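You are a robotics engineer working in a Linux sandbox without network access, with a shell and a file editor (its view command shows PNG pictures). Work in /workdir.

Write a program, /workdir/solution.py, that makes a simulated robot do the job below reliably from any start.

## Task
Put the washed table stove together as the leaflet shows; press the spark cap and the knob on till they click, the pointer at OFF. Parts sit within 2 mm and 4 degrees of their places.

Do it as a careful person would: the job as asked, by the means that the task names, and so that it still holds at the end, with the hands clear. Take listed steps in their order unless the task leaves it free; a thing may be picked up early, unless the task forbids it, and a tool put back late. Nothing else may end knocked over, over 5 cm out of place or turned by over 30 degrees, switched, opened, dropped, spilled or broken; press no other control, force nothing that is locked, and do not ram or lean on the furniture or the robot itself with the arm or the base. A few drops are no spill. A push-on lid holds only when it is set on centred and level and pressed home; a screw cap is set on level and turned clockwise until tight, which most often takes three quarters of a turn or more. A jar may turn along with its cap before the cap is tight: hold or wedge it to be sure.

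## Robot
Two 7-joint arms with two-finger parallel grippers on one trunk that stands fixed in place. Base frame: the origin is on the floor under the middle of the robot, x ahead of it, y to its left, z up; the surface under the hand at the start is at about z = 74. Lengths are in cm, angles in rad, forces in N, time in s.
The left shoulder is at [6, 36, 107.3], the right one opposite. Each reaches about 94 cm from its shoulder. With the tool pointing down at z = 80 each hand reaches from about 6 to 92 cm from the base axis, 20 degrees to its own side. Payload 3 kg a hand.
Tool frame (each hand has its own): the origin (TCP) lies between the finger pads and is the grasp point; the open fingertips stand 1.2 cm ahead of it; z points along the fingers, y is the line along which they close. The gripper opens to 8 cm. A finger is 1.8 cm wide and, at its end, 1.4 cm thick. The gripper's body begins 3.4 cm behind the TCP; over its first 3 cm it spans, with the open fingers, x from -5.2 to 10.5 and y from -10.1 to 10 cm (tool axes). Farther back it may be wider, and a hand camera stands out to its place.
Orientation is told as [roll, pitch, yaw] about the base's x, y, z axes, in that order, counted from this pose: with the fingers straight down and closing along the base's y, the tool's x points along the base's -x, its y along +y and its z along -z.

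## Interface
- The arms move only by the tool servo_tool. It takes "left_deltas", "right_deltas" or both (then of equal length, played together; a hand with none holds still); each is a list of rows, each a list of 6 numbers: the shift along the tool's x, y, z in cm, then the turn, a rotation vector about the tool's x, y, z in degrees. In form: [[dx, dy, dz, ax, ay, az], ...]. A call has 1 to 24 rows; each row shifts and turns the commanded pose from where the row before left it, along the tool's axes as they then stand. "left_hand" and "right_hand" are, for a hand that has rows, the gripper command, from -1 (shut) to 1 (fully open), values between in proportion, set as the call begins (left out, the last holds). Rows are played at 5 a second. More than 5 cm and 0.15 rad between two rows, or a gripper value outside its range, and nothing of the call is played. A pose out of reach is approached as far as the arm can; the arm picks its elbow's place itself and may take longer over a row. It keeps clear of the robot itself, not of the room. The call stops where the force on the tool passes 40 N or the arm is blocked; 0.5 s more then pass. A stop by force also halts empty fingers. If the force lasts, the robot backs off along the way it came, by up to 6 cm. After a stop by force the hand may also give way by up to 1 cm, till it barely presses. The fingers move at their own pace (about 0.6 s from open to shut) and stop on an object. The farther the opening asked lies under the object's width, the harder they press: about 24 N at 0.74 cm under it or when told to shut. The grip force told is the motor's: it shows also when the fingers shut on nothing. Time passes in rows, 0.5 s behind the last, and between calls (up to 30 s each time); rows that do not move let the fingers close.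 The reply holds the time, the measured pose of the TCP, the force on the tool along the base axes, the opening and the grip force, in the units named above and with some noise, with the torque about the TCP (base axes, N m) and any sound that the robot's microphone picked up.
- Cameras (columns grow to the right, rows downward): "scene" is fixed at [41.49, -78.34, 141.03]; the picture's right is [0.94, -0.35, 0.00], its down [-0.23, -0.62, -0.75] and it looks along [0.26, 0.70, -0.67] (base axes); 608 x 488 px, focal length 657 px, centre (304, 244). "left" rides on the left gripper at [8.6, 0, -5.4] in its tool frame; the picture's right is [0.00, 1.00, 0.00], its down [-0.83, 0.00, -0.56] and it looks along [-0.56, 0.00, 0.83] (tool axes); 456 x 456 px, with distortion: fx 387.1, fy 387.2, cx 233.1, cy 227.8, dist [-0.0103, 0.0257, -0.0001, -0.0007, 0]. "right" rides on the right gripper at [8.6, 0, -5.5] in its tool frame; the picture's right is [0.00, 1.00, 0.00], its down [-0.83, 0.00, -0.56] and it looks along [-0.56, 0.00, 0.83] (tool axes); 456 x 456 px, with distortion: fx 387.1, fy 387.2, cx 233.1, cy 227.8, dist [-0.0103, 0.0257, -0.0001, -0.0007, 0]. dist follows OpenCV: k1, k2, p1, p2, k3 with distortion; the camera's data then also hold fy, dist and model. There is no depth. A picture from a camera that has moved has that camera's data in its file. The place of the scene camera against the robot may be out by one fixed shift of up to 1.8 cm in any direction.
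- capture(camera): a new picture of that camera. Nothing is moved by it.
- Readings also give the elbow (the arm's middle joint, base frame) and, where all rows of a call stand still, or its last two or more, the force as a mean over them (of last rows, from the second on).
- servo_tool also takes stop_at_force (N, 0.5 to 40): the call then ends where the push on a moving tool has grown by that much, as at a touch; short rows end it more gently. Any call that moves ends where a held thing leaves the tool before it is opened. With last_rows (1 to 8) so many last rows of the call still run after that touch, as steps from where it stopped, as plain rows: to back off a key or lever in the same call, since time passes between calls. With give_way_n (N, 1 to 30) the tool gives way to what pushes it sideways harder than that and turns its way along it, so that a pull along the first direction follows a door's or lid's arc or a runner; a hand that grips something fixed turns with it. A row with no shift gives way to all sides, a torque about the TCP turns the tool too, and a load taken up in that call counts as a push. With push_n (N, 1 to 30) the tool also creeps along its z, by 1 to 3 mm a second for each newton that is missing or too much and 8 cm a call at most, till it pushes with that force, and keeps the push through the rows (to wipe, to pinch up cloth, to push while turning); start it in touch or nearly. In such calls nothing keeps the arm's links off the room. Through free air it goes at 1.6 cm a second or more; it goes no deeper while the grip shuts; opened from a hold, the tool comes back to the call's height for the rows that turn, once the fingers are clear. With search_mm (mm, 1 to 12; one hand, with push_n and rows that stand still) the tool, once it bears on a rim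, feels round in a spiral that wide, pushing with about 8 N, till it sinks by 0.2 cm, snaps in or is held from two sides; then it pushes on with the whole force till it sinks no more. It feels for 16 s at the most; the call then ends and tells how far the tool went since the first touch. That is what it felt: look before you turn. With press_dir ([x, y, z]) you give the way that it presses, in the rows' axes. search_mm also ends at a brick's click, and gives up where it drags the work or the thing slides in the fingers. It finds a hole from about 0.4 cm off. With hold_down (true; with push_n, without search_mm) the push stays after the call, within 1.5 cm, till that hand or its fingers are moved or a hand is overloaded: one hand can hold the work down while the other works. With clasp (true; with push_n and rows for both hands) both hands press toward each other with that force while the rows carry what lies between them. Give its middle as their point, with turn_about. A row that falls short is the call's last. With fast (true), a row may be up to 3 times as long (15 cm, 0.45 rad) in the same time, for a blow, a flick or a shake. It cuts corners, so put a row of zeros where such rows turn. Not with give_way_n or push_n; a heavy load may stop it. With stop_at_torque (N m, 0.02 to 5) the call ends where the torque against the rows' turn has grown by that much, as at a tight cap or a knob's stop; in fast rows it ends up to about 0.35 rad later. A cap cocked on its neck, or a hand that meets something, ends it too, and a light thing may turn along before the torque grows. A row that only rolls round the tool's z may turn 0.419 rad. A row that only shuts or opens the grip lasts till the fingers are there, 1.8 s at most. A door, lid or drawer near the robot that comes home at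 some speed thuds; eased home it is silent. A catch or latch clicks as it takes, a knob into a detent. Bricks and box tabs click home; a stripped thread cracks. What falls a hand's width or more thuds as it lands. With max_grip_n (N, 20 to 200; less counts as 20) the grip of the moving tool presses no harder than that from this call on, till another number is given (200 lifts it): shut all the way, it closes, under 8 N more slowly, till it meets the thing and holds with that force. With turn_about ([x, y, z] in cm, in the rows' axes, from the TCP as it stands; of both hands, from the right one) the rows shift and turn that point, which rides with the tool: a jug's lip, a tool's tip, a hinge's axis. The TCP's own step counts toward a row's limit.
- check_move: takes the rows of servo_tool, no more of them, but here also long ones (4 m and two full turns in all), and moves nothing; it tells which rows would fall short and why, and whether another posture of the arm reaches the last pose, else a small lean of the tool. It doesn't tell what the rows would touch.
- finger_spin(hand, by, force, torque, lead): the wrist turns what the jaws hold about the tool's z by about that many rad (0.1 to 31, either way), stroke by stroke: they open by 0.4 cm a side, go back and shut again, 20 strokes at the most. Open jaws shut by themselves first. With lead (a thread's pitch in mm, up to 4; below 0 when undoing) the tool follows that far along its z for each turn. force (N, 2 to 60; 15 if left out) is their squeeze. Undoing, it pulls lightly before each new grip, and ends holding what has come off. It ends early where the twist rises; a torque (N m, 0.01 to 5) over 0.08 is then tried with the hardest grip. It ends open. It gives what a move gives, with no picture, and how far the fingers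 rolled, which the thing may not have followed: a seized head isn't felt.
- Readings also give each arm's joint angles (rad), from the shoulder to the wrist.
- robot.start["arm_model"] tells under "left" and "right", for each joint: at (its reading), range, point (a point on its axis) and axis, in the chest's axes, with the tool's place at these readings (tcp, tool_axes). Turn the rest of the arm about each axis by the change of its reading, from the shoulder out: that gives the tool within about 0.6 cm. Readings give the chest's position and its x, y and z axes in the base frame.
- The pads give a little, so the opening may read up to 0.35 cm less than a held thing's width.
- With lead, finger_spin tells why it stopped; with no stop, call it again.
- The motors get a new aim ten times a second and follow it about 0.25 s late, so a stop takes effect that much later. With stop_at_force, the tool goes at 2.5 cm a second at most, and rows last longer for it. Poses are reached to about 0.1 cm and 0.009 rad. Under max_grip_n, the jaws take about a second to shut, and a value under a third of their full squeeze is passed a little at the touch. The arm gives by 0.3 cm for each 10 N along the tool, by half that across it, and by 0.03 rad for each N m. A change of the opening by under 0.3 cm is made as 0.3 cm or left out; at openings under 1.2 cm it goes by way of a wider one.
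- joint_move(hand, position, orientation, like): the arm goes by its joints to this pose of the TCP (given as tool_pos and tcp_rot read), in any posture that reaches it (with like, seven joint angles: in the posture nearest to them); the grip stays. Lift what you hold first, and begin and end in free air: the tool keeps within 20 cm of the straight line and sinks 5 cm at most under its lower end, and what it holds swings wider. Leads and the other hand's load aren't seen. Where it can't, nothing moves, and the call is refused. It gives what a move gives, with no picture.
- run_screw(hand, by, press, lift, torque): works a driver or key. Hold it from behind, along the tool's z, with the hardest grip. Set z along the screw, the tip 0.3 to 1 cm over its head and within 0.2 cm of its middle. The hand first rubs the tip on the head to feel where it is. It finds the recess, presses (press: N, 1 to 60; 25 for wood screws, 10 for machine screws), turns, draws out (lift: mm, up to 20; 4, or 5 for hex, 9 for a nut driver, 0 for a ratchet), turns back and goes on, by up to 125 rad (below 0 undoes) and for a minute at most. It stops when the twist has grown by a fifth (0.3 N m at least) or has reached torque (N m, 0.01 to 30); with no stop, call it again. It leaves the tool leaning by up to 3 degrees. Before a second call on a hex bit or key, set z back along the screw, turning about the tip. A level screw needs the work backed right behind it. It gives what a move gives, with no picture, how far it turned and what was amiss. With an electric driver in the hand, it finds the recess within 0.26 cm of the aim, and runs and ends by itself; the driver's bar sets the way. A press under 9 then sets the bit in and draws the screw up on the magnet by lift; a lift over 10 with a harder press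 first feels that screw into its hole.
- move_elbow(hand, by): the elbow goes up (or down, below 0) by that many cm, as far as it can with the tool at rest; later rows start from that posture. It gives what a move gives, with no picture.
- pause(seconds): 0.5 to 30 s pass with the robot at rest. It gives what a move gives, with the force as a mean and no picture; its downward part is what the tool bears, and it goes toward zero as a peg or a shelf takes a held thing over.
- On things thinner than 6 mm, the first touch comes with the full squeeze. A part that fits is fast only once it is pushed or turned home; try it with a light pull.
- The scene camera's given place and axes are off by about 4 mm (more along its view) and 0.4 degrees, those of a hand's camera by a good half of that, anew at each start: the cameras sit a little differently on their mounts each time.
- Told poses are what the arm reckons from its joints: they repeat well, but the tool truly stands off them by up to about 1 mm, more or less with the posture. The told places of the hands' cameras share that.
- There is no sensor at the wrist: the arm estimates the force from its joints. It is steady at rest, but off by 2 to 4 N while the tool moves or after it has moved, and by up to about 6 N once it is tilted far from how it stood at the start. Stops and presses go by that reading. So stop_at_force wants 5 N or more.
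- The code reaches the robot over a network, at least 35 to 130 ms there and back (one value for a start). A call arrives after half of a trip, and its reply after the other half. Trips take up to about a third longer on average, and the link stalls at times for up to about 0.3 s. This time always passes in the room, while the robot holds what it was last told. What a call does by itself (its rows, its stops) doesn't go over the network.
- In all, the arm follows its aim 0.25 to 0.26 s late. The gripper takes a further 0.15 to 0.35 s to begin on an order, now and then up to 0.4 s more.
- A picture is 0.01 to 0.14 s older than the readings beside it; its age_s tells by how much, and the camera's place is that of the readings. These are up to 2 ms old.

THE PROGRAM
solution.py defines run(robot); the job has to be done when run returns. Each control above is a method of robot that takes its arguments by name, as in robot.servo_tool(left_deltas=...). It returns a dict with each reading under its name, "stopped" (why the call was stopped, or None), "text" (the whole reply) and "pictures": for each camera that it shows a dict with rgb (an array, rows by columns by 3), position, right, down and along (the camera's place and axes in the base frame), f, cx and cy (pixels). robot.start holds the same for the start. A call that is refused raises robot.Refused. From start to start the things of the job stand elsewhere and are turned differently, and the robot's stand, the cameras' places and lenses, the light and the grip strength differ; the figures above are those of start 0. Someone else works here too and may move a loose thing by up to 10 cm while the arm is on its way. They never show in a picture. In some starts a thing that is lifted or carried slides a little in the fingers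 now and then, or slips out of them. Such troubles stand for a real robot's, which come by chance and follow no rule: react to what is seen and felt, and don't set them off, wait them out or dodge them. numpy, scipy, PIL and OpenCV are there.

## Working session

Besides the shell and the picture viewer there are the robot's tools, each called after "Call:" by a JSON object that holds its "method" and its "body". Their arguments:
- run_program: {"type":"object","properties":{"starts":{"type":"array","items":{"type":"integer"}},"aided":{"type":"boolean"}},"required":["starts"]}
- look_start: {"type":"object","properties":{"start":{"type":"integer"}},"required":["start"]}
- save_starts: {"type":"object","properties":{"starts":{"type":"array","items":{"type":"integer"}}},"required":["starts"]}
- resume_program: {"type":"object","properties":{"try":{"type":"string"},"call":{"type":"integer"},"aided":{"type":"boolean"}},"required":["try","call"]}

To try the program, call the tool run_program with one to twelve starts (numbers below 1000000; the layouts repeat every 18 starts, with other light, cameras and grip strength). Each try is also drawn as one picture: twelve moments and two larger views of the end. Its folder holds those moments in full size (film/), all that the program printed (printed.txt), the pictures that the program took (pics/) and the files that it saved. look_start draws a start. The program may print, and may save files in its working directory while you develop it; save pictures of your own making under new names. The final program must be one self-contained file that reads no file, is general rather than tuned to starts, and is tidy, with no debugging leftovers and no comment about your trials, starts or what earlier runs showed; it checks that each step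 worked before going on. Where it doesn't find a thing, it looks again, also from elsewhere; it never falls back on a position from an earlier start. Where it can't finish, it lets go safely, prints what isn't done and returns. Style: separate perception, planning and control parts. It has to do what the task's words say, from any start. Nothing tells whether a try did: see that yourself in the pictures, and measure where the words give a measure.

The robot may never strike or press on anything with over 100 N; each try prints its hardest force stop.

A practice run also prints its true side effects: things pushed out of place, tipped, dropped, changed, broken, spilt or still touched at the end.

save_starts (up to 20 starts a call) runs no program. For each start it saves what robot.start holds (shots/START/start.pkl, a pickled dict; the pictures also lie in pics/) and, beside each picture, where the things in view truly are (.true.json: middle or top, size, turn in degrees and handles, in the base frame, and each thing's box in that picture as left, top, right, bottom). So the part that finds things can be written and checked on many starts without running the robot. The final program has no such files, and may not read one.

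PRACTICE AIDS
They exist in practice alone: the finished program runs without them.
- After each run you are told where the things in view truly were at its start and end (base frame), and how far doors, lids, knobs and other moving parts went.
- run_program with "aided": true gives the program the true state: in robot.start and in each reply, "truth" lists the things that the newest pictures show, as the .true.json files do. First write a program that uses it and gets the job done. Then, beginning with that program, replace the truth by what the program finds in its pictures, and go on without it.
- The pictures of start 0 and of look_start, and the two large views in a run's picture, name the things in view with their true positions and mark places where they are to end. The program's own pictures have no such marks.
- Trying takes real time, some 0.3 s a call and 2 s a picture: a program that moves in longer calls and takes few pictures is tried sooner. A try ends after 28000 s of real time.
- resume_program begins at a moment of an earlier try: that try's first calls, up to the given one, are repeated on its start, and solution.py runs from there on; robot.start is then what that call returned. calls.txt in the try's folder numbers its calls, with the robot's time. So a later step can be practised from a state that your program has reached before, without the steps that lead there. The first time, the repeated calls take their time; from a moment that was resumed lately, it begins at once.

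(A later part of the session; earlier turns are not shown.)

```bash
cd /workdir; cat src/d_planning.py
```

```text
# ======================================================================================
# Planning
# ======================================================================================

FINGERS_DOWN = np.diag([-1.0, 1.0, -1.0, 1.0])
FINGERTIP = 1.2
FINGER = 1.35
CAMERA_PLACE, CAMERA_AXIS = np.array([8.6, 0, -5.45]), np.array([-0.56, 0, 0.83])
HAND_BOXES = np.array([
    [(-1.7, -10.2, -12.6), (1.7, 10.2, -3.4)],  # body
    [(-2.5, -6.0, -12.6), (2.5, 6.0, -3.4)],
    [(-5.2, -1.7, -12.6), (3.2, 1.7, -4.3)],
    [(2.0, -1.4, -10.5), (10.9, 1.4, -5.6)],    # camera
    [(7.0, -1.4, -6.0), (9.7, 1.4, -4.5)],
    [(-5.1, -2.2, -29.0), (5.1, 2.2, -10.0)],   # wrist
    [(-2.2, -5.1, -29.0), (2.2, 5.1, -10.0)],
    [(-4.0, -4.0, -29.0), (4.0, 4.0, -10.0)],
    [(-3.0, -9.0, -16.0), (3.0, 9.0, -10.0)],
])
LEAST_GAP = 0.45
HOVER, SEAT_HOVER = 2.8, 4.5
LEAN_LIMITS = (-0.85, 0.52)  # the hand's back and its camera meet the table beyond these
DRAWS = np.array([(-8.0, 0, 0), (-6, -5, 0), (-6, 5, 0), (0, -6, 0), (0, 6, 0), (-4, 0, 0)])


def hand_pose(position, yaw, lean=0.0, roll=0.0):
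    """At yaw 0 the camera is on the robot's side; a positive lean points the fingers away from it."""
    return shifted(spin(yaw) @ pose_of(turn=(roll, -lean, 0)) @ FINGERS_DOWN, position)


def finger_boxes(opening):
    return np.array([np.sort([(-0.95, side * opening / 2, back), (0.95, side * (opening / 2 + thick), front)], 0)
                     for side in (-1, 1)
                     for back, front, thick in ((-0.1, FINGERTIP, 1.4), (-1.4, -0.1, 1.95), (-3.4, -1.4, 2.5))])


def corners_of(boxes):
    return np.array([corner for low, high in boxes for corner in itertools.product(*zip(low, high))])


def box_gap(points, boxes):
    outside = np.maximum(np.maximum(boxes[:, None, 0] - points, points - boxes[:, None, 1]), 0)
    return np.sqrt((outside ** 2).sum(2).min(initial=100))


@functools.lru_cache(maxsize=32)
def skin_of(shape):
    return shape.skin(0.7)


class Room:
    """What the hands keep clear of. The fingers, but not the hand, may touch the thing that is handled."""

    def __init__(self, floor, wall, things, handled=()):
        self.floor, self.wall, self.things = floor, wall, things
        self.points, self.handled = (
            np.vstack([np.zeros((0, 3))] + [carry(pose, skin_of(shape)) for shape, pose in group])
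            for group in (things, handled))

    def handling(self, shape, pose):
        return Room(self.floor, self.wall, self.things, [(shape, pose)])

    def points_near(self, low, high):
        return self.points[((self.points > low - 3) & (self.points < high + 3)).all(1)]

    def part_gap(self, part, pose):
        """The distance of the drum that holds the part from the other things."""
        middle, size = pose[:3, 3], part.radius + part.height
        local = carry(inverse(pose), self.points_near(middle - size, middle + size))
        beside = np.maximum(np.hypot(local[:, 0], local[:, 1]) - part.radius, 0)
        beyond = np.maximum(np.maximum(-local[:, 2], local[:, 2] - part.height), 0)
        return np.hypot(beside, beyond).min(initial=10)

    def gap(self, tool, opening, load=None, landing=False):
        """The hand's distance from everything. Landing fingers may come as near as they like from above."""
        fingers = finger_boxes(opening)
        hand_corners, finger_corners = carry(tool, corners_of(HAND_BOXES)), carry(tool, corners_of(fingers))
        low, high = (end(np.vstack([hand_corners, finger_corners]), axis=0) for end in (np.min, np.max))
        near = self.points_near(low, high)
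        gaps = [self.wall - high[0], hand_corners[:, 2].min() - self.floor,
                box_gap(carry(inverse(tool), np.vstack([near, self.handled])), HAND_BOXES)]
        if landing:
            near = near[near[:, 2] > finger_corners[:, 2].min()]
        else:
            gaps.append(low[2] - self.floor)
        gaps.append((2 if landing else 1) * box_gap(carry(inverse(tool), near), fingers))
        if load:
            part, in_hand = load
            gaps += [self.part_gap(part, tool @ in_hand), (tool @ in_hand)[2, 3] - self.floor]
        return min(gaps)


@dataclass(frozen=True, eq=False)
class Reach:
    """What one arm can do: its wrist lies behind the tool and beside its axis."""
    shoulder: np.ndarray
    roll_range: tuple

    def bearing(self, position):
        return np.arctan2(position[1] - self.shoulder[1], position[0] - self.shoulder[0])

    def stretch(self, tool):
        axis = tool[:3, 2]
        towards = self.shoulder - (tool[:3, 3] - 20.7 * axis)
        return np.linalg.norm(towards - 8.8 * unit(towards - (towards @ axis) * axis))

    def attitude(self, tool):
        """The tool's tilt as a rotation vector, and its yaw as the wrist has to turn to get there."""
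        upright = tool @ FINGERS_DOWN
        tilt = unit(np.cross(UP, upright[:3, 2])) * tilt_of(upright)
        middle = self.bearing(tool[:3, 3]) + np.mean(self.roll_range)
        return tilt, middle + wrapped(heading(pose_of(turn=-tilt) @ upright) - middle)

    def effort(self, tool):
        """How awkward the pose is; infinite if it is out of reach."""
        tilt, yaw = self.attitude(tool)
        roll, stretch = yaw - self.bearing(tool[:3, 3]), self.stretch(tool)
        if stretch > 71.2 or not self.roll_range[0] + 0.2 < roll < self.roll_range[1] - 0.2:
            return np.inf
        return 0.25 * (abs(roll) + abs(yaw)) + 14 * np.linalg.norm(tilt) + 0.03 * stretch + 0.4 * max(stretch - 68, 0)

    def steps(self, start, end, stride, turn=0.135):
        """Poses at even steps from after the start up to the end."""
        (tilt, yaw), (end_tilt, end_yaw) = self.attitude(start), self.attitude(end)
        shift = end[:3, 3] - start[:3, 3]
        angle = np.hypot(end_yaw - yaw, np.linalg.norm(end_tilt - tilt)) * (1 + 0.3 * np.linalg.norm(end_tilt - tilt))
        count = int(max(np.linalg.norm(shift) / stride, angle / turn)) + 1
        return [shifted(pose_of(turn=tilt + share * (end_tilt - tilt)) @ hand_pose(0, yaw + share * (end_yaw - yaw)),
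                        start[:3, 3] + share * shift) for share in np.arange(1, count + 1) / count]


def easiest(options, penalty):
    """Of options given as (effort, choice), the one with the least effort plus penalty, and that sum."""
    best, least = None, np.inf
    for effort, choice in sorted(options, key=lambda option: option[0]):
        if effort >= least:
            break
        total = effort + penalty(choice)
        if total < least:
            best, least = choice, total
    return best, least


def crowding(room, tool, opening, rise):
    """A penalty for coming down onto the pose close to other things; infinite if the hand does not fit."""
    gap = room.gap(tool, opening, landing=True)
    for height in (rise / 2, rise):
        if gap > LEAST_GAP:
            gap = min(gap, room.gap(raised(tool, height), opening, landing=True))
    return np.inf if gap < LEAST_GAP else 3 * max(1 / gap - 0.5, 0)


def plan_view(reach, room, target, distance, attitudes, load=None):
    """A pose from which the camera looks at the target, at the first attitude that is free."""
    for attitude in attitudes:
        tool = hand_pose(0, *attitude)
        eye = target - distance * tool[:3, :3] @ CAMERA_AXIS
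        tool = shifted(tool, eye - tool[:3, :3] @ CAMERA_PLACE)
        if np.isfinite(reach.effort(tool)) and room.gap(tool, 8, load) > 2.5:
            return tool
    return None


def fingertip_depth(lean):
    """How far under the TCP the fingertips reach."""
    return FINGERTIP * np.cos(lean) + 0.9 * abs(np.sin(lean))


def hover_height(part):
    return max(part.height - part.grip.tip, 0) + HOVER


def grasp_on(part, turn, lean, flank):
    """The tool's pose in the part's frame."""
    return spin(turn) @ hand_pose((0, flank * part.grip.offset, part.grip.tip + fingertip_depth(lean)), 0, lean)


def plan_setting(reach, room, part, in_hand, place):
    """The tool's pose for setting the held part down at a place, and the effort of it."""
    room = room.handling(part.shape, place)
    tools = [place @ spin(turn) @ inverse(in_hand) for turn in np.arange(0, 6.2, part.period or YAWS[1])]
    return easiest([(reach.effort(tool), tool) for tool in tools],
                   lambda tool: crowding(room, tool, max(part.grip.free, part.grip.width), SEAT_HOVER))


def lined_up(tool, in_hand, place, period):
    """The tool's pose, turned as little as may be, that brings the held part exactly to the place."""
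    turn = heading(inverse(place) @ tool @ in_hand)
    return place @ spin(turn - wrapped(turn, period) if period else turn) @ inverse(in_hand)


def plan_grasp(reaches, room, part, pose, place):
    """The arm and the grasp with which the part can be taken where it is and set down at the place."""
    turns = np.pi / 4 + np.arange(4) * np.pi / 2 if part is SUPPORT else YAWS
    leans = (0, 0.12, -0.12, 0.24, -0.24, 0.36) if part.grip.leans else (0,)
    grasps = [grasp_on(part, *choice) for choice in itertools.product(turns, leans, (1, -1)[:1 + (part is DISH)])]
    around = room.handling(part.shape, pose)

    def penalty(choice):
        side, grasp = choice
        taking = crowding(around, pose @ grasp, max(part.grip.ready, part.grip.width), hover_height(part))
        if not np.isfinite(taking):
            return taking
        return taking + 1.5 * plan_setting(reaches[side], room, part, inverse(grasp), place)[1] - 1.5

    return easiest([(reaches[side].effort(pose @ grasp) + 1.5, (side, grasp)) for side in reaches for grasp in grasps],
                   penalty)[0]


def righting_lean(in_hand):
    """The hand's lean that brings the held part as near to upright as the table allows."""
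    return np.clip(np.arctan2(-in_hand[0, 2], -in_hand[2, 2]), *LEAN_LIMITS)


def footing(part, in_hand):
    """The level frame, told in the tool's, on which the held part comes down in that lean."""
    lean = righting_lean(in_hand)
    tool = hand_pose(0, 0, lean)
    pose = tool @ in_hand
    level = min(part.lowest(pose), -fingertip_depth(lean) - 0.1)
    return inverse(tool) @ pose_of((*part.middle(pose)[:2], level))


def plan_righting(reaches, room, part, pose):
    """The arm and the leaning grasp with which a tipped part can be taken and turned farthest back."""
    middle, options = carry(pose, (part.height + part.grip.tip) / 2 * UP), []
    yaws = YAWS if tilt_of(pose) > 3 else np.arctan2(pose[1, 2], pose[0, 2]) + np.array([0, np.pi])
    for side, yaw, lean in itertools.product(reaches, yaws, np.linspace(*LEAN_LIMITS, 9)):
        tool = hand_pose(middle, yaw, lean)
        tool = raised(tool, max(part.lowest(pose) + 0.2 + fingertip_depth(lean) - middle[2], 0))
        in_hand = inverse(tool) @ pose
        then = righting_lean(in_hand)
        left_over = tilt_of(hand_pose(0, 0, then) @ in_hand)
        if left_over < tilt_of(pose) - 0.5:
            effort = reaches[side].effort(tool) + 12 * abs(then) + 50 * left_over
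            options.append((effort, (side, inverse(in_hand))))
    around = room.handling(part.shape, pose)
    return easiest(options, lambda choice: crowding(around, pose @ choice[1], part.grip.ready, hover_height(part)))[0]


def drawing_hands():
    """Poses of the open hand, about a point that one fingertip touches while the other stays level or higher."""
    tips = np.array([(x, y, FINGERTIP) for x in (-0.9, 0.9) for y in (4.1, 5.2)])
    tilts = [(0, 0, 0)] + [turn for size in (0.3, 0.45, 0.6, 0.75) for turn in circle(size, 0, 12)]
    for tilt, yaw, finger in itertools.product(tilts, YAWS, (-1, 1)):
        tool = pose_of(turn=tilt) @ hand_pose(0, yaw)
        corners = carry(tool, tips * (1, finger, 1))
        if finger * tool[2, 1] < 0.02:
            yield shifted(tool, -corners[corners[:, 2] < corners[:, 2].min() + 0.12].mean(0))


def plan_draw(reaches, room, part, pose, shifts):
    """The arm, its open hand's pose and the first of the shifts by which a fingertip can draw the part aside."""
    radius, height = part.touch
    spot = part.middle(pose) + (-radius, 0, 0)
    spot[2] = carry(pose, skin_of(part.shape))[:, 2].max() if is_tipped(pose) else pose[2, 3] + height
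    tools = [shifted(tool, spot) for tool in drawing_hands()]
    options = [(reaches[side].effort(tool), (side, tool)) for side in reaches for tool in tools]

    def penalty(choice):
        first = crowding(room, choice[1], 8, HOVER)
        return first if np.isinf(first) else first + sum(crowding(room, shifted(choice[1], share * shift), 8, HOVER)
                                                         for share in (0.5, 1))

    for shift in shifts:
        if min(room.part_gap(part, shifted(pose, share * shift)) for share in (0.25, 0.5, 0.75, 1)) > 0.3:
            choice = easiest(options, penalty)[0]
            if choice:
                return *choice, shift
    return None


def plan_touch(reaches, nearby, room, part, pose):
    """The arm, best the one nearby, and the upright hand's pose and opening with both fingertips on the part."""
    radius, height = part.touch
    opening = max(2 * radius - FINGER, 0)
    tools = [hand_pose(carry(pose, (0, 0, height)) + FINGERTIP * UP, yaw) for yaw in YAWS]
    options = [(reaches[side].effort(tool) + (side != nearby) + 20 * radius * abs(tool[:3, 1] @ pose[:3, 2]),
                (side, tool, opening)) for side in reaches for tool in tools]
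    return easiest(options, lambda choice: crowding(room, raised(choice[1], 0.1), opening, HOVER))[0]


def plan_route(reach, room, start, end, opening, load=None):
    """Waypoints that lift the hand and take it across as low as is safe, and those that bring it in from there."""
    def clear(waypoints, margin):
        return all(reach.stretch(pose) < 71.6 and room.gap(pose, opening, load) >= margin
                   for first, second in zip(waypoints, waypoints[1:])
                   for pose in reach.steps(first, second, max(2 * margin, 0.8)))

    def ways_out(pose, care):
        margin = care * min(0.8 * room.gap(pose, opening, load), 0.8)
        for back, aside in ((0, 0), (7, 0), (0, -5), (0, 5), (14, 0), (7, -7), (7, 7), (16, -7), (16, 7), (24, 0)):
            bend = shifted(pose, (0, aside, 0))
            way = [pose] + [bend] * bool(aside) + [shifted(bend, (-back, 0, 0))] * bool(back)
            if clear(way, margin):
                yield way, margin

    for care in (1, 0.4):
        pairs = itertools.product(ways_out(start, care), list(ways_out(end, care)))
        for (out, out_margin), (back, back_margin) in sorted(pairs, key=lambda pair: len(pair[0][0] + pair[1][0])):
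            for lift in (0, 1.5, 3, 5, 7, 9, 12, 16):
                level = max(out[-1][2, 3], back[-1][2, 3]) + lift
                first, last = (raised(pose, level - pose[2, 3]) for pose in (out[-1], back[-1]))
                if clear([first, last], 0.5 + 0.8 * care) and clear([out[-1], first], out_margin) \
                        and clear([back[-1], last], back_margin):
                    return out[1:] + [first, last], back[::-1]
    return None
```

```bash
cd /workdir; sed -n 1,330p src/e_control.py
```

```text
# ======================================================================================
# Control
# ======================================================================================

OFF_CENTRE = 0.12   # a part farther than this off the burner's axis is slid back
OFF_TURN = 0.04     # a part turned by more than this is set on anew


class Unfinished(Exception):
    """The job cannot go on; the text says why."""


class Arm:
    """One arm with its gripper and camera."""
    GUARD = {"stop_at_force": 7}
    REST = [[0.0] * 6]

    def __init__(self, robot, side):
        self.robot, self.side = robot, side
        start, model = robot.start, robot.start["arm_model"][side]
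        shoulder = np.array(start["chest position"]) + np.array(model["point"][0]) @ np.array(start["chest axes"])
        handedness = -np.sign(np.dot(model["axis"][-1], model["tool_axes"][2]))
        self.reach = Reach(shoulder, tuple(sorted(handedness * np.array(model["range"][-1]))))
        self.joint_ranges = np.array(model["range"])
        self.clicks = 0
        self._read(start)
        self.first_posture = self.joints
        self.aim, self.asked = self.pose, self.opening
        self.mount = inverse(self.pose) @ camera_pose(start["pictures"][side])
        self.mount_error = np.eye(4)
        self.stove_error = np.eye(4)  # how far off this arm reckons the stove
        self.load = None              # the part in the hand and its pose in the tool's frame

    def _read(self, reply):
        turn = Rotation.from_euler("xyz", reply[f"{self.side}_tcp_rot"]).as_matrix()
        self.pose = pose_of(reply[f"{self.side}_tool_pos"], turn) @ FINGERS_DOWN
        self.opening, self.joints = reply[f"{self.side}_grip_width"], reply[f"{self.side}_joint angles"]
        self.clicks += any(word in line for line in reply["text"].splitlines() if line.startswith("heard")
                           for word in ("snap", "click"))

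    def _servo(self, rows, **options):
        """Plays the rows; tells whether the tool followed them to their end."""
        for first in range(0, len(rows), 24):
            reply = self.robot.servo_tool(**{f"{self.side}_deltas": rows[first:first + 24]}, **options)
            self._read(reply)
            if reply["stopped"]:
                self.check_grip()
                break
        else:
            if is_near(self.pose, self.aim, 1.0, 0.05):
                return True
        self.aim = self.pose
        return False

    def check_grip(self):
        """Notes it if the jaws have gone on to where they were told: then the part has left them."""
        if self.load and not self.load[0].grip.holds_at(self.opening):
            self._read(self.robot.pause(seconds=1.0))
            if abs(self.opening - self.asked) < 0.15:
                note("lost", self.load[0].name, self.pose[:3, 3], self.opening)
                self.load = None

    @property
    def cramped(self):
        return np.abs(self.joint_ranges - np.array(self.joints)[:, None]).min() < 0.05

    def swing(self, end):
        """Goes to the pose by the joints, in the posture in which the arm began; only for free air."""
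        angles = Rotation.from_matrix((end @ FINGERS_DOWN)[:3, :3]).as_euler("xyz")
        self._read(self.robot.joint_move(hand=self.side, position=end[:3, 3].tolist(), orientation=angles.tolist(),
                                         like=self.first_posture))
        self.aim = self.pose

    def picture(self, data=None):
        data = data or self.robot.capture(camera=self.side)["pictures"][self.side]
        return Picture(data, camera_pose(data) @ inverse(self.mount), self.opening, self.mount_error)

    def follow(self, waypoints, stride=2.5, **options):
        """Moves the aim through the waypoints, with a halt at each so that no corner is cut."""
        rows = []
        for waypoint in waypoints:
            if np.abs(waypoint - self.aim).max() < 1e-3:
                continue
            rows += self.REST * bool(rows)
            for pose in self.reach.steps(self.aim, waypoint, stride):
                step, self.aim = inverse(self.aim) @ pose, pose
                rows.append([*step[:3, 3].tolist(), *np.degrees(turn_between(np.eye(4), step)).tolist()])
        return self._servo(rows, **options)

    def aim_for(self, target, share=1.0):
        """The aim that makes up for that share of how far the tool stands off the target."""
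        return nudged(self.aim, share * np.concatenate([target[:3, 3] - self.pose[:3, 3], turn_between(self.pose, target)]))

    def settle(self, target):
        """Comes as near to the target as the joints' friction allows, backing off a little for each new try."""
        for tolerance in np.linspace(0.03, 0.065, 7):
            miss = target[:3, 3] - self.pose[:3, 3]
            if np.hypot(*miss[:2]) < tolerance and is_near(self.pose, target, 0.15, 0.008):
                break
            aim = self.aim_for(target, 0.8)
            if not self.follow([shifted(aim, (0.2, 0.2, 0.3)), aim], 0.5, **self.GUARD):
                return False
        return True

    def lower(self, target, entry, exactly=False):
        """Comes down onto the target, lined up before the last stretch; tells whether it got there."""
        above = raised(target, entry + 0.3)
        if all(self.follow([self.aim_for(raised(above, height))], 0.5, **self.GUARD) for height in (0.5, 0)) \
                and (not exactly or self.settle(above)):
            self.follow([raised(self.aim, target[2, 3] - self.pose[2, 3])], 0.3, **self.GUARD)
        return is_near(self.pose, target, 0.25, 0.05)

    def rise(self, height):
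        self.follow([raised(self.aim, height)], 1.2)
        self.aim = self.pose

    def set_opening(self, opening):
        if abs(opening - self.asked) > 0.05:
            self.asked = opening
            self._servo(self.REST * 5, **{f"{self.side}_hand": opening / 4 - 1})

    def push_down(self, force):
        self._servo(self.REST * 8, push_n=force)
        self.aim = self.pose

    def slide(self, touch, shift, sink):
        """Bears on what lies under the fingertips at that pose, by aiming that much deeper, and slides it along."""
        if not self.lower(raised(touch, 0.4), 0):
            return
        self.follow([raised(self.aim, -0.9)], 0.1, stop_at_force=6)
        self.follow([raised(self.aim, -sink)], 0.1)
        goal = self.pose[:3, 3] + shift
        for _ in range(4):
            miss = (goal - self.pose[:3, 3]) * (1, 1, 0)
            if np.linalg.norm(miss) < 0.045 or not self.follow([shifted(self.aim, miss)], 0.5):
                break


class Fitter:
    """Keeps track of where everything is and fits the parts one by one."""

    def __init__(self, robot):
        self.robot = robot
        self.arms = {side: Arm(robot, side) for side in ("left", "right")}
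        self.reaches = {side: arm.reach for side, arm in self.arms.items()}
        self.busy = self.arms["left"]
        self.stove = self.leaflet = None
        self.loose = {}    # poses in the base frame
        self.fitted = {}   # poses in the stove's frame, of parts on or close to their seats
        self.cleared = []  # the places on the table from which parts were taken
        self.clicked = set()
        self.fallen = set()  # parts that may have tipped over
        self.last_seen = None  # where to begin looking for parts that are missing

    # ----- what is known

    @property
    def floor(self):
        return self.stove[2, 3] - PLATE_HEIGHT

    @property
    def missing(self):
        return [part for part in LEAFLET_ORDER if part not in self.loose and part not in self.fitted]

    def floor_at(self, place):
        """The height of the plate or the table at that place; None beyond the worktop."""
        place = carry(inverse(self.stove), place)
        return self.floor + PLATE_HEIGHT * lies_in(PLATE, place) if lies_in(WORKTOP, place) else None

    def is_free(self, part, place):
        """Whether the part could lie at that place without being another thing."""
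        return self.floor_at(place) == place[2] and not any(overlap(part, pose_of(place), *other)
                                                            for other in self.whereabouts().items())

    def whereabouts(self):
        return {**self.loose, **{part: self.stove @ pose for part, pose in self.fitted.items() if part is not SUPPORT}}

    def on_stove(self, but=None):
        return [(part.shape, pose) for part, pose in self.fitted.items() if part is not but]

    def things(self, but=None):
        return [(STOVE, self.stove), (LEAFLET, self.leaflet),
                *[(shape, self.stove @ pose) for shape, pose in self.on_stove(but)],
                *[(part.shape, pose) for part, pose in self.loose.items() if part is not but]]

    def room(self, but=None):
        front = pose_of(self.leaflet[:3, 3])
        wall = max([front[0, 3] + WALL] + [pose[0, 3] + part.radius for part, pose in self.loose.items()])
        return Room(self.floor, wall, self.things(but) + [(SILL, front)])

    def release_pose(self, part):
        """Where in the stove's frame the part is to be let go: on the axis, as far as the part below allows."""
        pose = raised(part.home, part.fall + 0.1 * part.clicks)
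        if part in RESTS_ON:
            astray = self.fitted[RESTS_ON[part]][:2, 3]
            pose[:2, 3] = astray - (0 if part.fall else np.clip(astray, -0.04, 0.04))
        return pose

    def faults(self, part):
        """What is amiss with the part, as far as the last pictures of it show."""
        if part not in self.fitted:
            return {"not fitted"}
        pose = self.fitted[part]
        found = {"perched": is_perched(part, pose),
                 "turned": part.period and abs(wrapped(heading(pose) - heading(part.home), part.period)) > OFF_TURN,
                 "off centre": part in ((DISC, RING) if RING in self.fitted else (LARGE_CROWN,))
                 and np.hypot(*pose[:2, 3]) > OFF_CENTRE,
                 "not clicked": part.clicks and part not in self.clicked}
        return {fault for fault in found if found[fault]}

    # ----- getting about

    def route(self, arm, end, but=None):
        """Takes the hand to the pose by a free way; tells whether it got there."""
        way = plan_route(arm.reach, self.room(but), arm.aim, end, arm.opening, arm.load)
        if way and arm.follow(way[0]) and arm.follow(way[1], 1.0, **arm.GUARD):
            return True
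        note("route failed", arm.side, bool(way), arm.pose[:3, 3], end[:3, 3])
        arm.follow([shifted(arm.aim, (-1, 0, 3))], 1.0, **arm.GUARD)
        return False

    def park(self, arm):
        rest = hand_pose((38, 1.25 * arm.reach.shoulder[1], 102), 0)
        if not any(is_near(arm.aim, rest, 1, 0.1) or self.route(arm, rest) for _ in range(3)):
            if arm.pose[0, 3] > self.leaflet[0, 3] - 15 or arm.pose[2, 3] < self.floor + 22:
                raise Unfinished(f"the {arm.side} hand finds no free way back")
            note("unwind", arm.side, arm.pose[:3, 3], arm.joints)
            arm.swing(rest)

    def travel(self, arm, end, but=None):
        """As route, with the other arm out of the way."""
        self.busy = arm
        for other in self.arms.values():
            if other is not arm:
                self.park(other)
        arrived = self.route(arm, end, but)
        if not arrived and arm.cramped:
            self.park(arm)
        return arrived

    def look(self, arm, target, distance, attitudes=None):
        """A picture of the target, or None if the arm cannot get a view of it."""
        yaw = arm.reach.bearing(target) / 2
        attitudes = attitudes or [(yaw + turn, lean) for lean in (0, 0.25, 0.5) for turn in (0, 0.6, -0.6)]
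        tool = plan_view(arm.reach, self.room(), np.asarray(target, float), distance, attitudes, arm.load)
        if not arm.load:
            arm.set_opening(8)
        return arm.picture() if tool is not None and self.travel(arm, tool) else None

    def nearer_arm(self, place):
        return min(self.arms.values(), key=lambda arm: np.linalg.norm(arm.reach.shoulder - place))

    # ----- finding things

    def survey(self):
        """Finds the stove, the leaflet and the parts, and how each camera sits on its hand."""
        pictures = [arm.picture(self.robot.start["pictures"][side]) for side, arm in self.arms.items()]
        found = find_stove(pictures, TABLE + PLATE_HEIGHT)
        for side, y in (("left", 18), ("right", -18), ("left", 8), ("right", -8), ("left", 40), ("right", -40)):
            if found and found.backing > 0.55 and found.count > 180:
                break
            arm, other = self.arms[side], self.arms["right" if side == "left" else "left"]
            other.follow([hand_pose((38, 1.25 * other.reach.shoulder[1], 108), 0)])
            arm.follow([hand_pose((45, y, 108), 0)])
            pictures.append(arm.picture())
            found = find_stove(pictures[-1:], TABLE + PLATE_HEIGHT)
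        else:
            raise Unfinished("the stove is not to be seen")
        self.stove = raised(found.pose, TABLE + PLATE_HEIGHT - found.pose[2, 3])
        self.leaflet = find_leaflet(pictures, self.stove).pose
        wide, stoves = [], []
        for arm in self.arms.values():
            self.stove = self.calibrate(arm)
            stoves.append(self.stove)
            side = np.sign(arm.reach.shoulder[1])
            wide += [self.look(arm, carry(self.stove, (x, side * y, -PLATE_HEIGHT)), 42) for x, y in ((9, 20), (-7, 26))]
        for arm, stove in zip(self.arms.values(), stoves):
            arm.stove_error = inverse(self.stove) @ stove
        wide = [picture for picture in wide if picture]
        leaflet = find_leaflet(wide, self.stove)
        note("leaflet", leaflet.pose[:3, 3], heading(leaflet.pose), leaflet.backing)
        self.leaflet = leaflet.pose
        self.loose = find_parts(LEAFLET_ORDER, wide, self.floor, self.things(), {})
        self.last_seen = carry(self.stove, (-19, 3, 0))

    def calibrate(self, arm):
        """Works out from several views how the camera sits on the hand; gives the stove's pose."""
        yaw, pictures = arm.reach.bearing(self.stove[:3, 3]) / 2, []
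        for x, y, distance, turn, lean, roll in ((-5, 0, 27, 0, 0, 0), (-3, -4, 17, 1.1, 0, 0), (1, 0, 18, 0, 0.35, 0),
                                                 (-3, 4, 17, -1.1, 0, 0), (-9, 0, 20, 0, -0.15, 0.3)):
            attitudes = [(yaw + share * turn, lean + extra, share * roll) for extra in (0, 0.15) for share in (1, 0.6)]
            pictures.append(self.look(arm, carry(self.stove, (x, y, 0)), distance, attitudes))
        pictures = [picture for picture in pictures if picture]
        if len(pictures) > 2:
            found, arm.mount_error = calibrate(pictures, self.stove)
            note("calibrated", arm.side, found.pose[:3, 3], turn_between(np.eye(4), found.pose), found.backing,
                 arm.mount_error[:3, 3], turn_between(np.eye(4), arm.mount_error), len(pictures))
            if found.backing > BORNE_OUT:
                return found.pose
        raise Unfinished("the stove cannot be made out from near by")

    def search(self):
        """Looks for the missing parts where one was last seen, and from there on all over the table."""
        near = np.array([*self.last_seen[:2], self.floor_at(self.last_seen) or self.floor])
        spots = [carry(self.stove, (x, y, -PLATE_HEIGHT)) for x in (-14, 1, 16) for y in (-32, -17, 0, 17, 34)]
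        spots.sort(key=lambda spot: np.linalg.norm((spot - near)[:2]))
        for spot, distance in [(near, 28)] + [(spot, 36) for spot in spots]:
            picture = self.look(self.nearer_arm(spot), spot, distance)
            if picture:
                self.spot(picture)
            if not self.missing:
                return
        raise Unfinished(f"the {self.missing[0].name} is not to be found")

    def spot(self, picture):
        """Notes where the picture shows missing parts, on the table or on the stove's plate."""
        for floor in (self.floor, self.floor + PLATE_HEIGHT):
            standing = [part for part in self.missing if part not in self.fallen]
            found = find_parts(standing, [picture], floor, self.things(), self.loose) if standing else {}
            self.loose.update({part: pose for part, pose in found.items() if self.floor_at(pose[:3, 3]) == floor})
            for part in self.fallen.intersection(self.missing):
                pose = find_fallen(part, picture, floor, self.things(), functools.partial(self.is_free, part))
                if pose is not None:
                    self.loose[part] = found[part] = pose
            for part in found: note("spotted", part.name, part.middle(found[part]), tilt_of(found[part]), part in self.loose)

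    def lose_sight(self, part, place, fallen=False):
        self.loose.pop(part, None)
```

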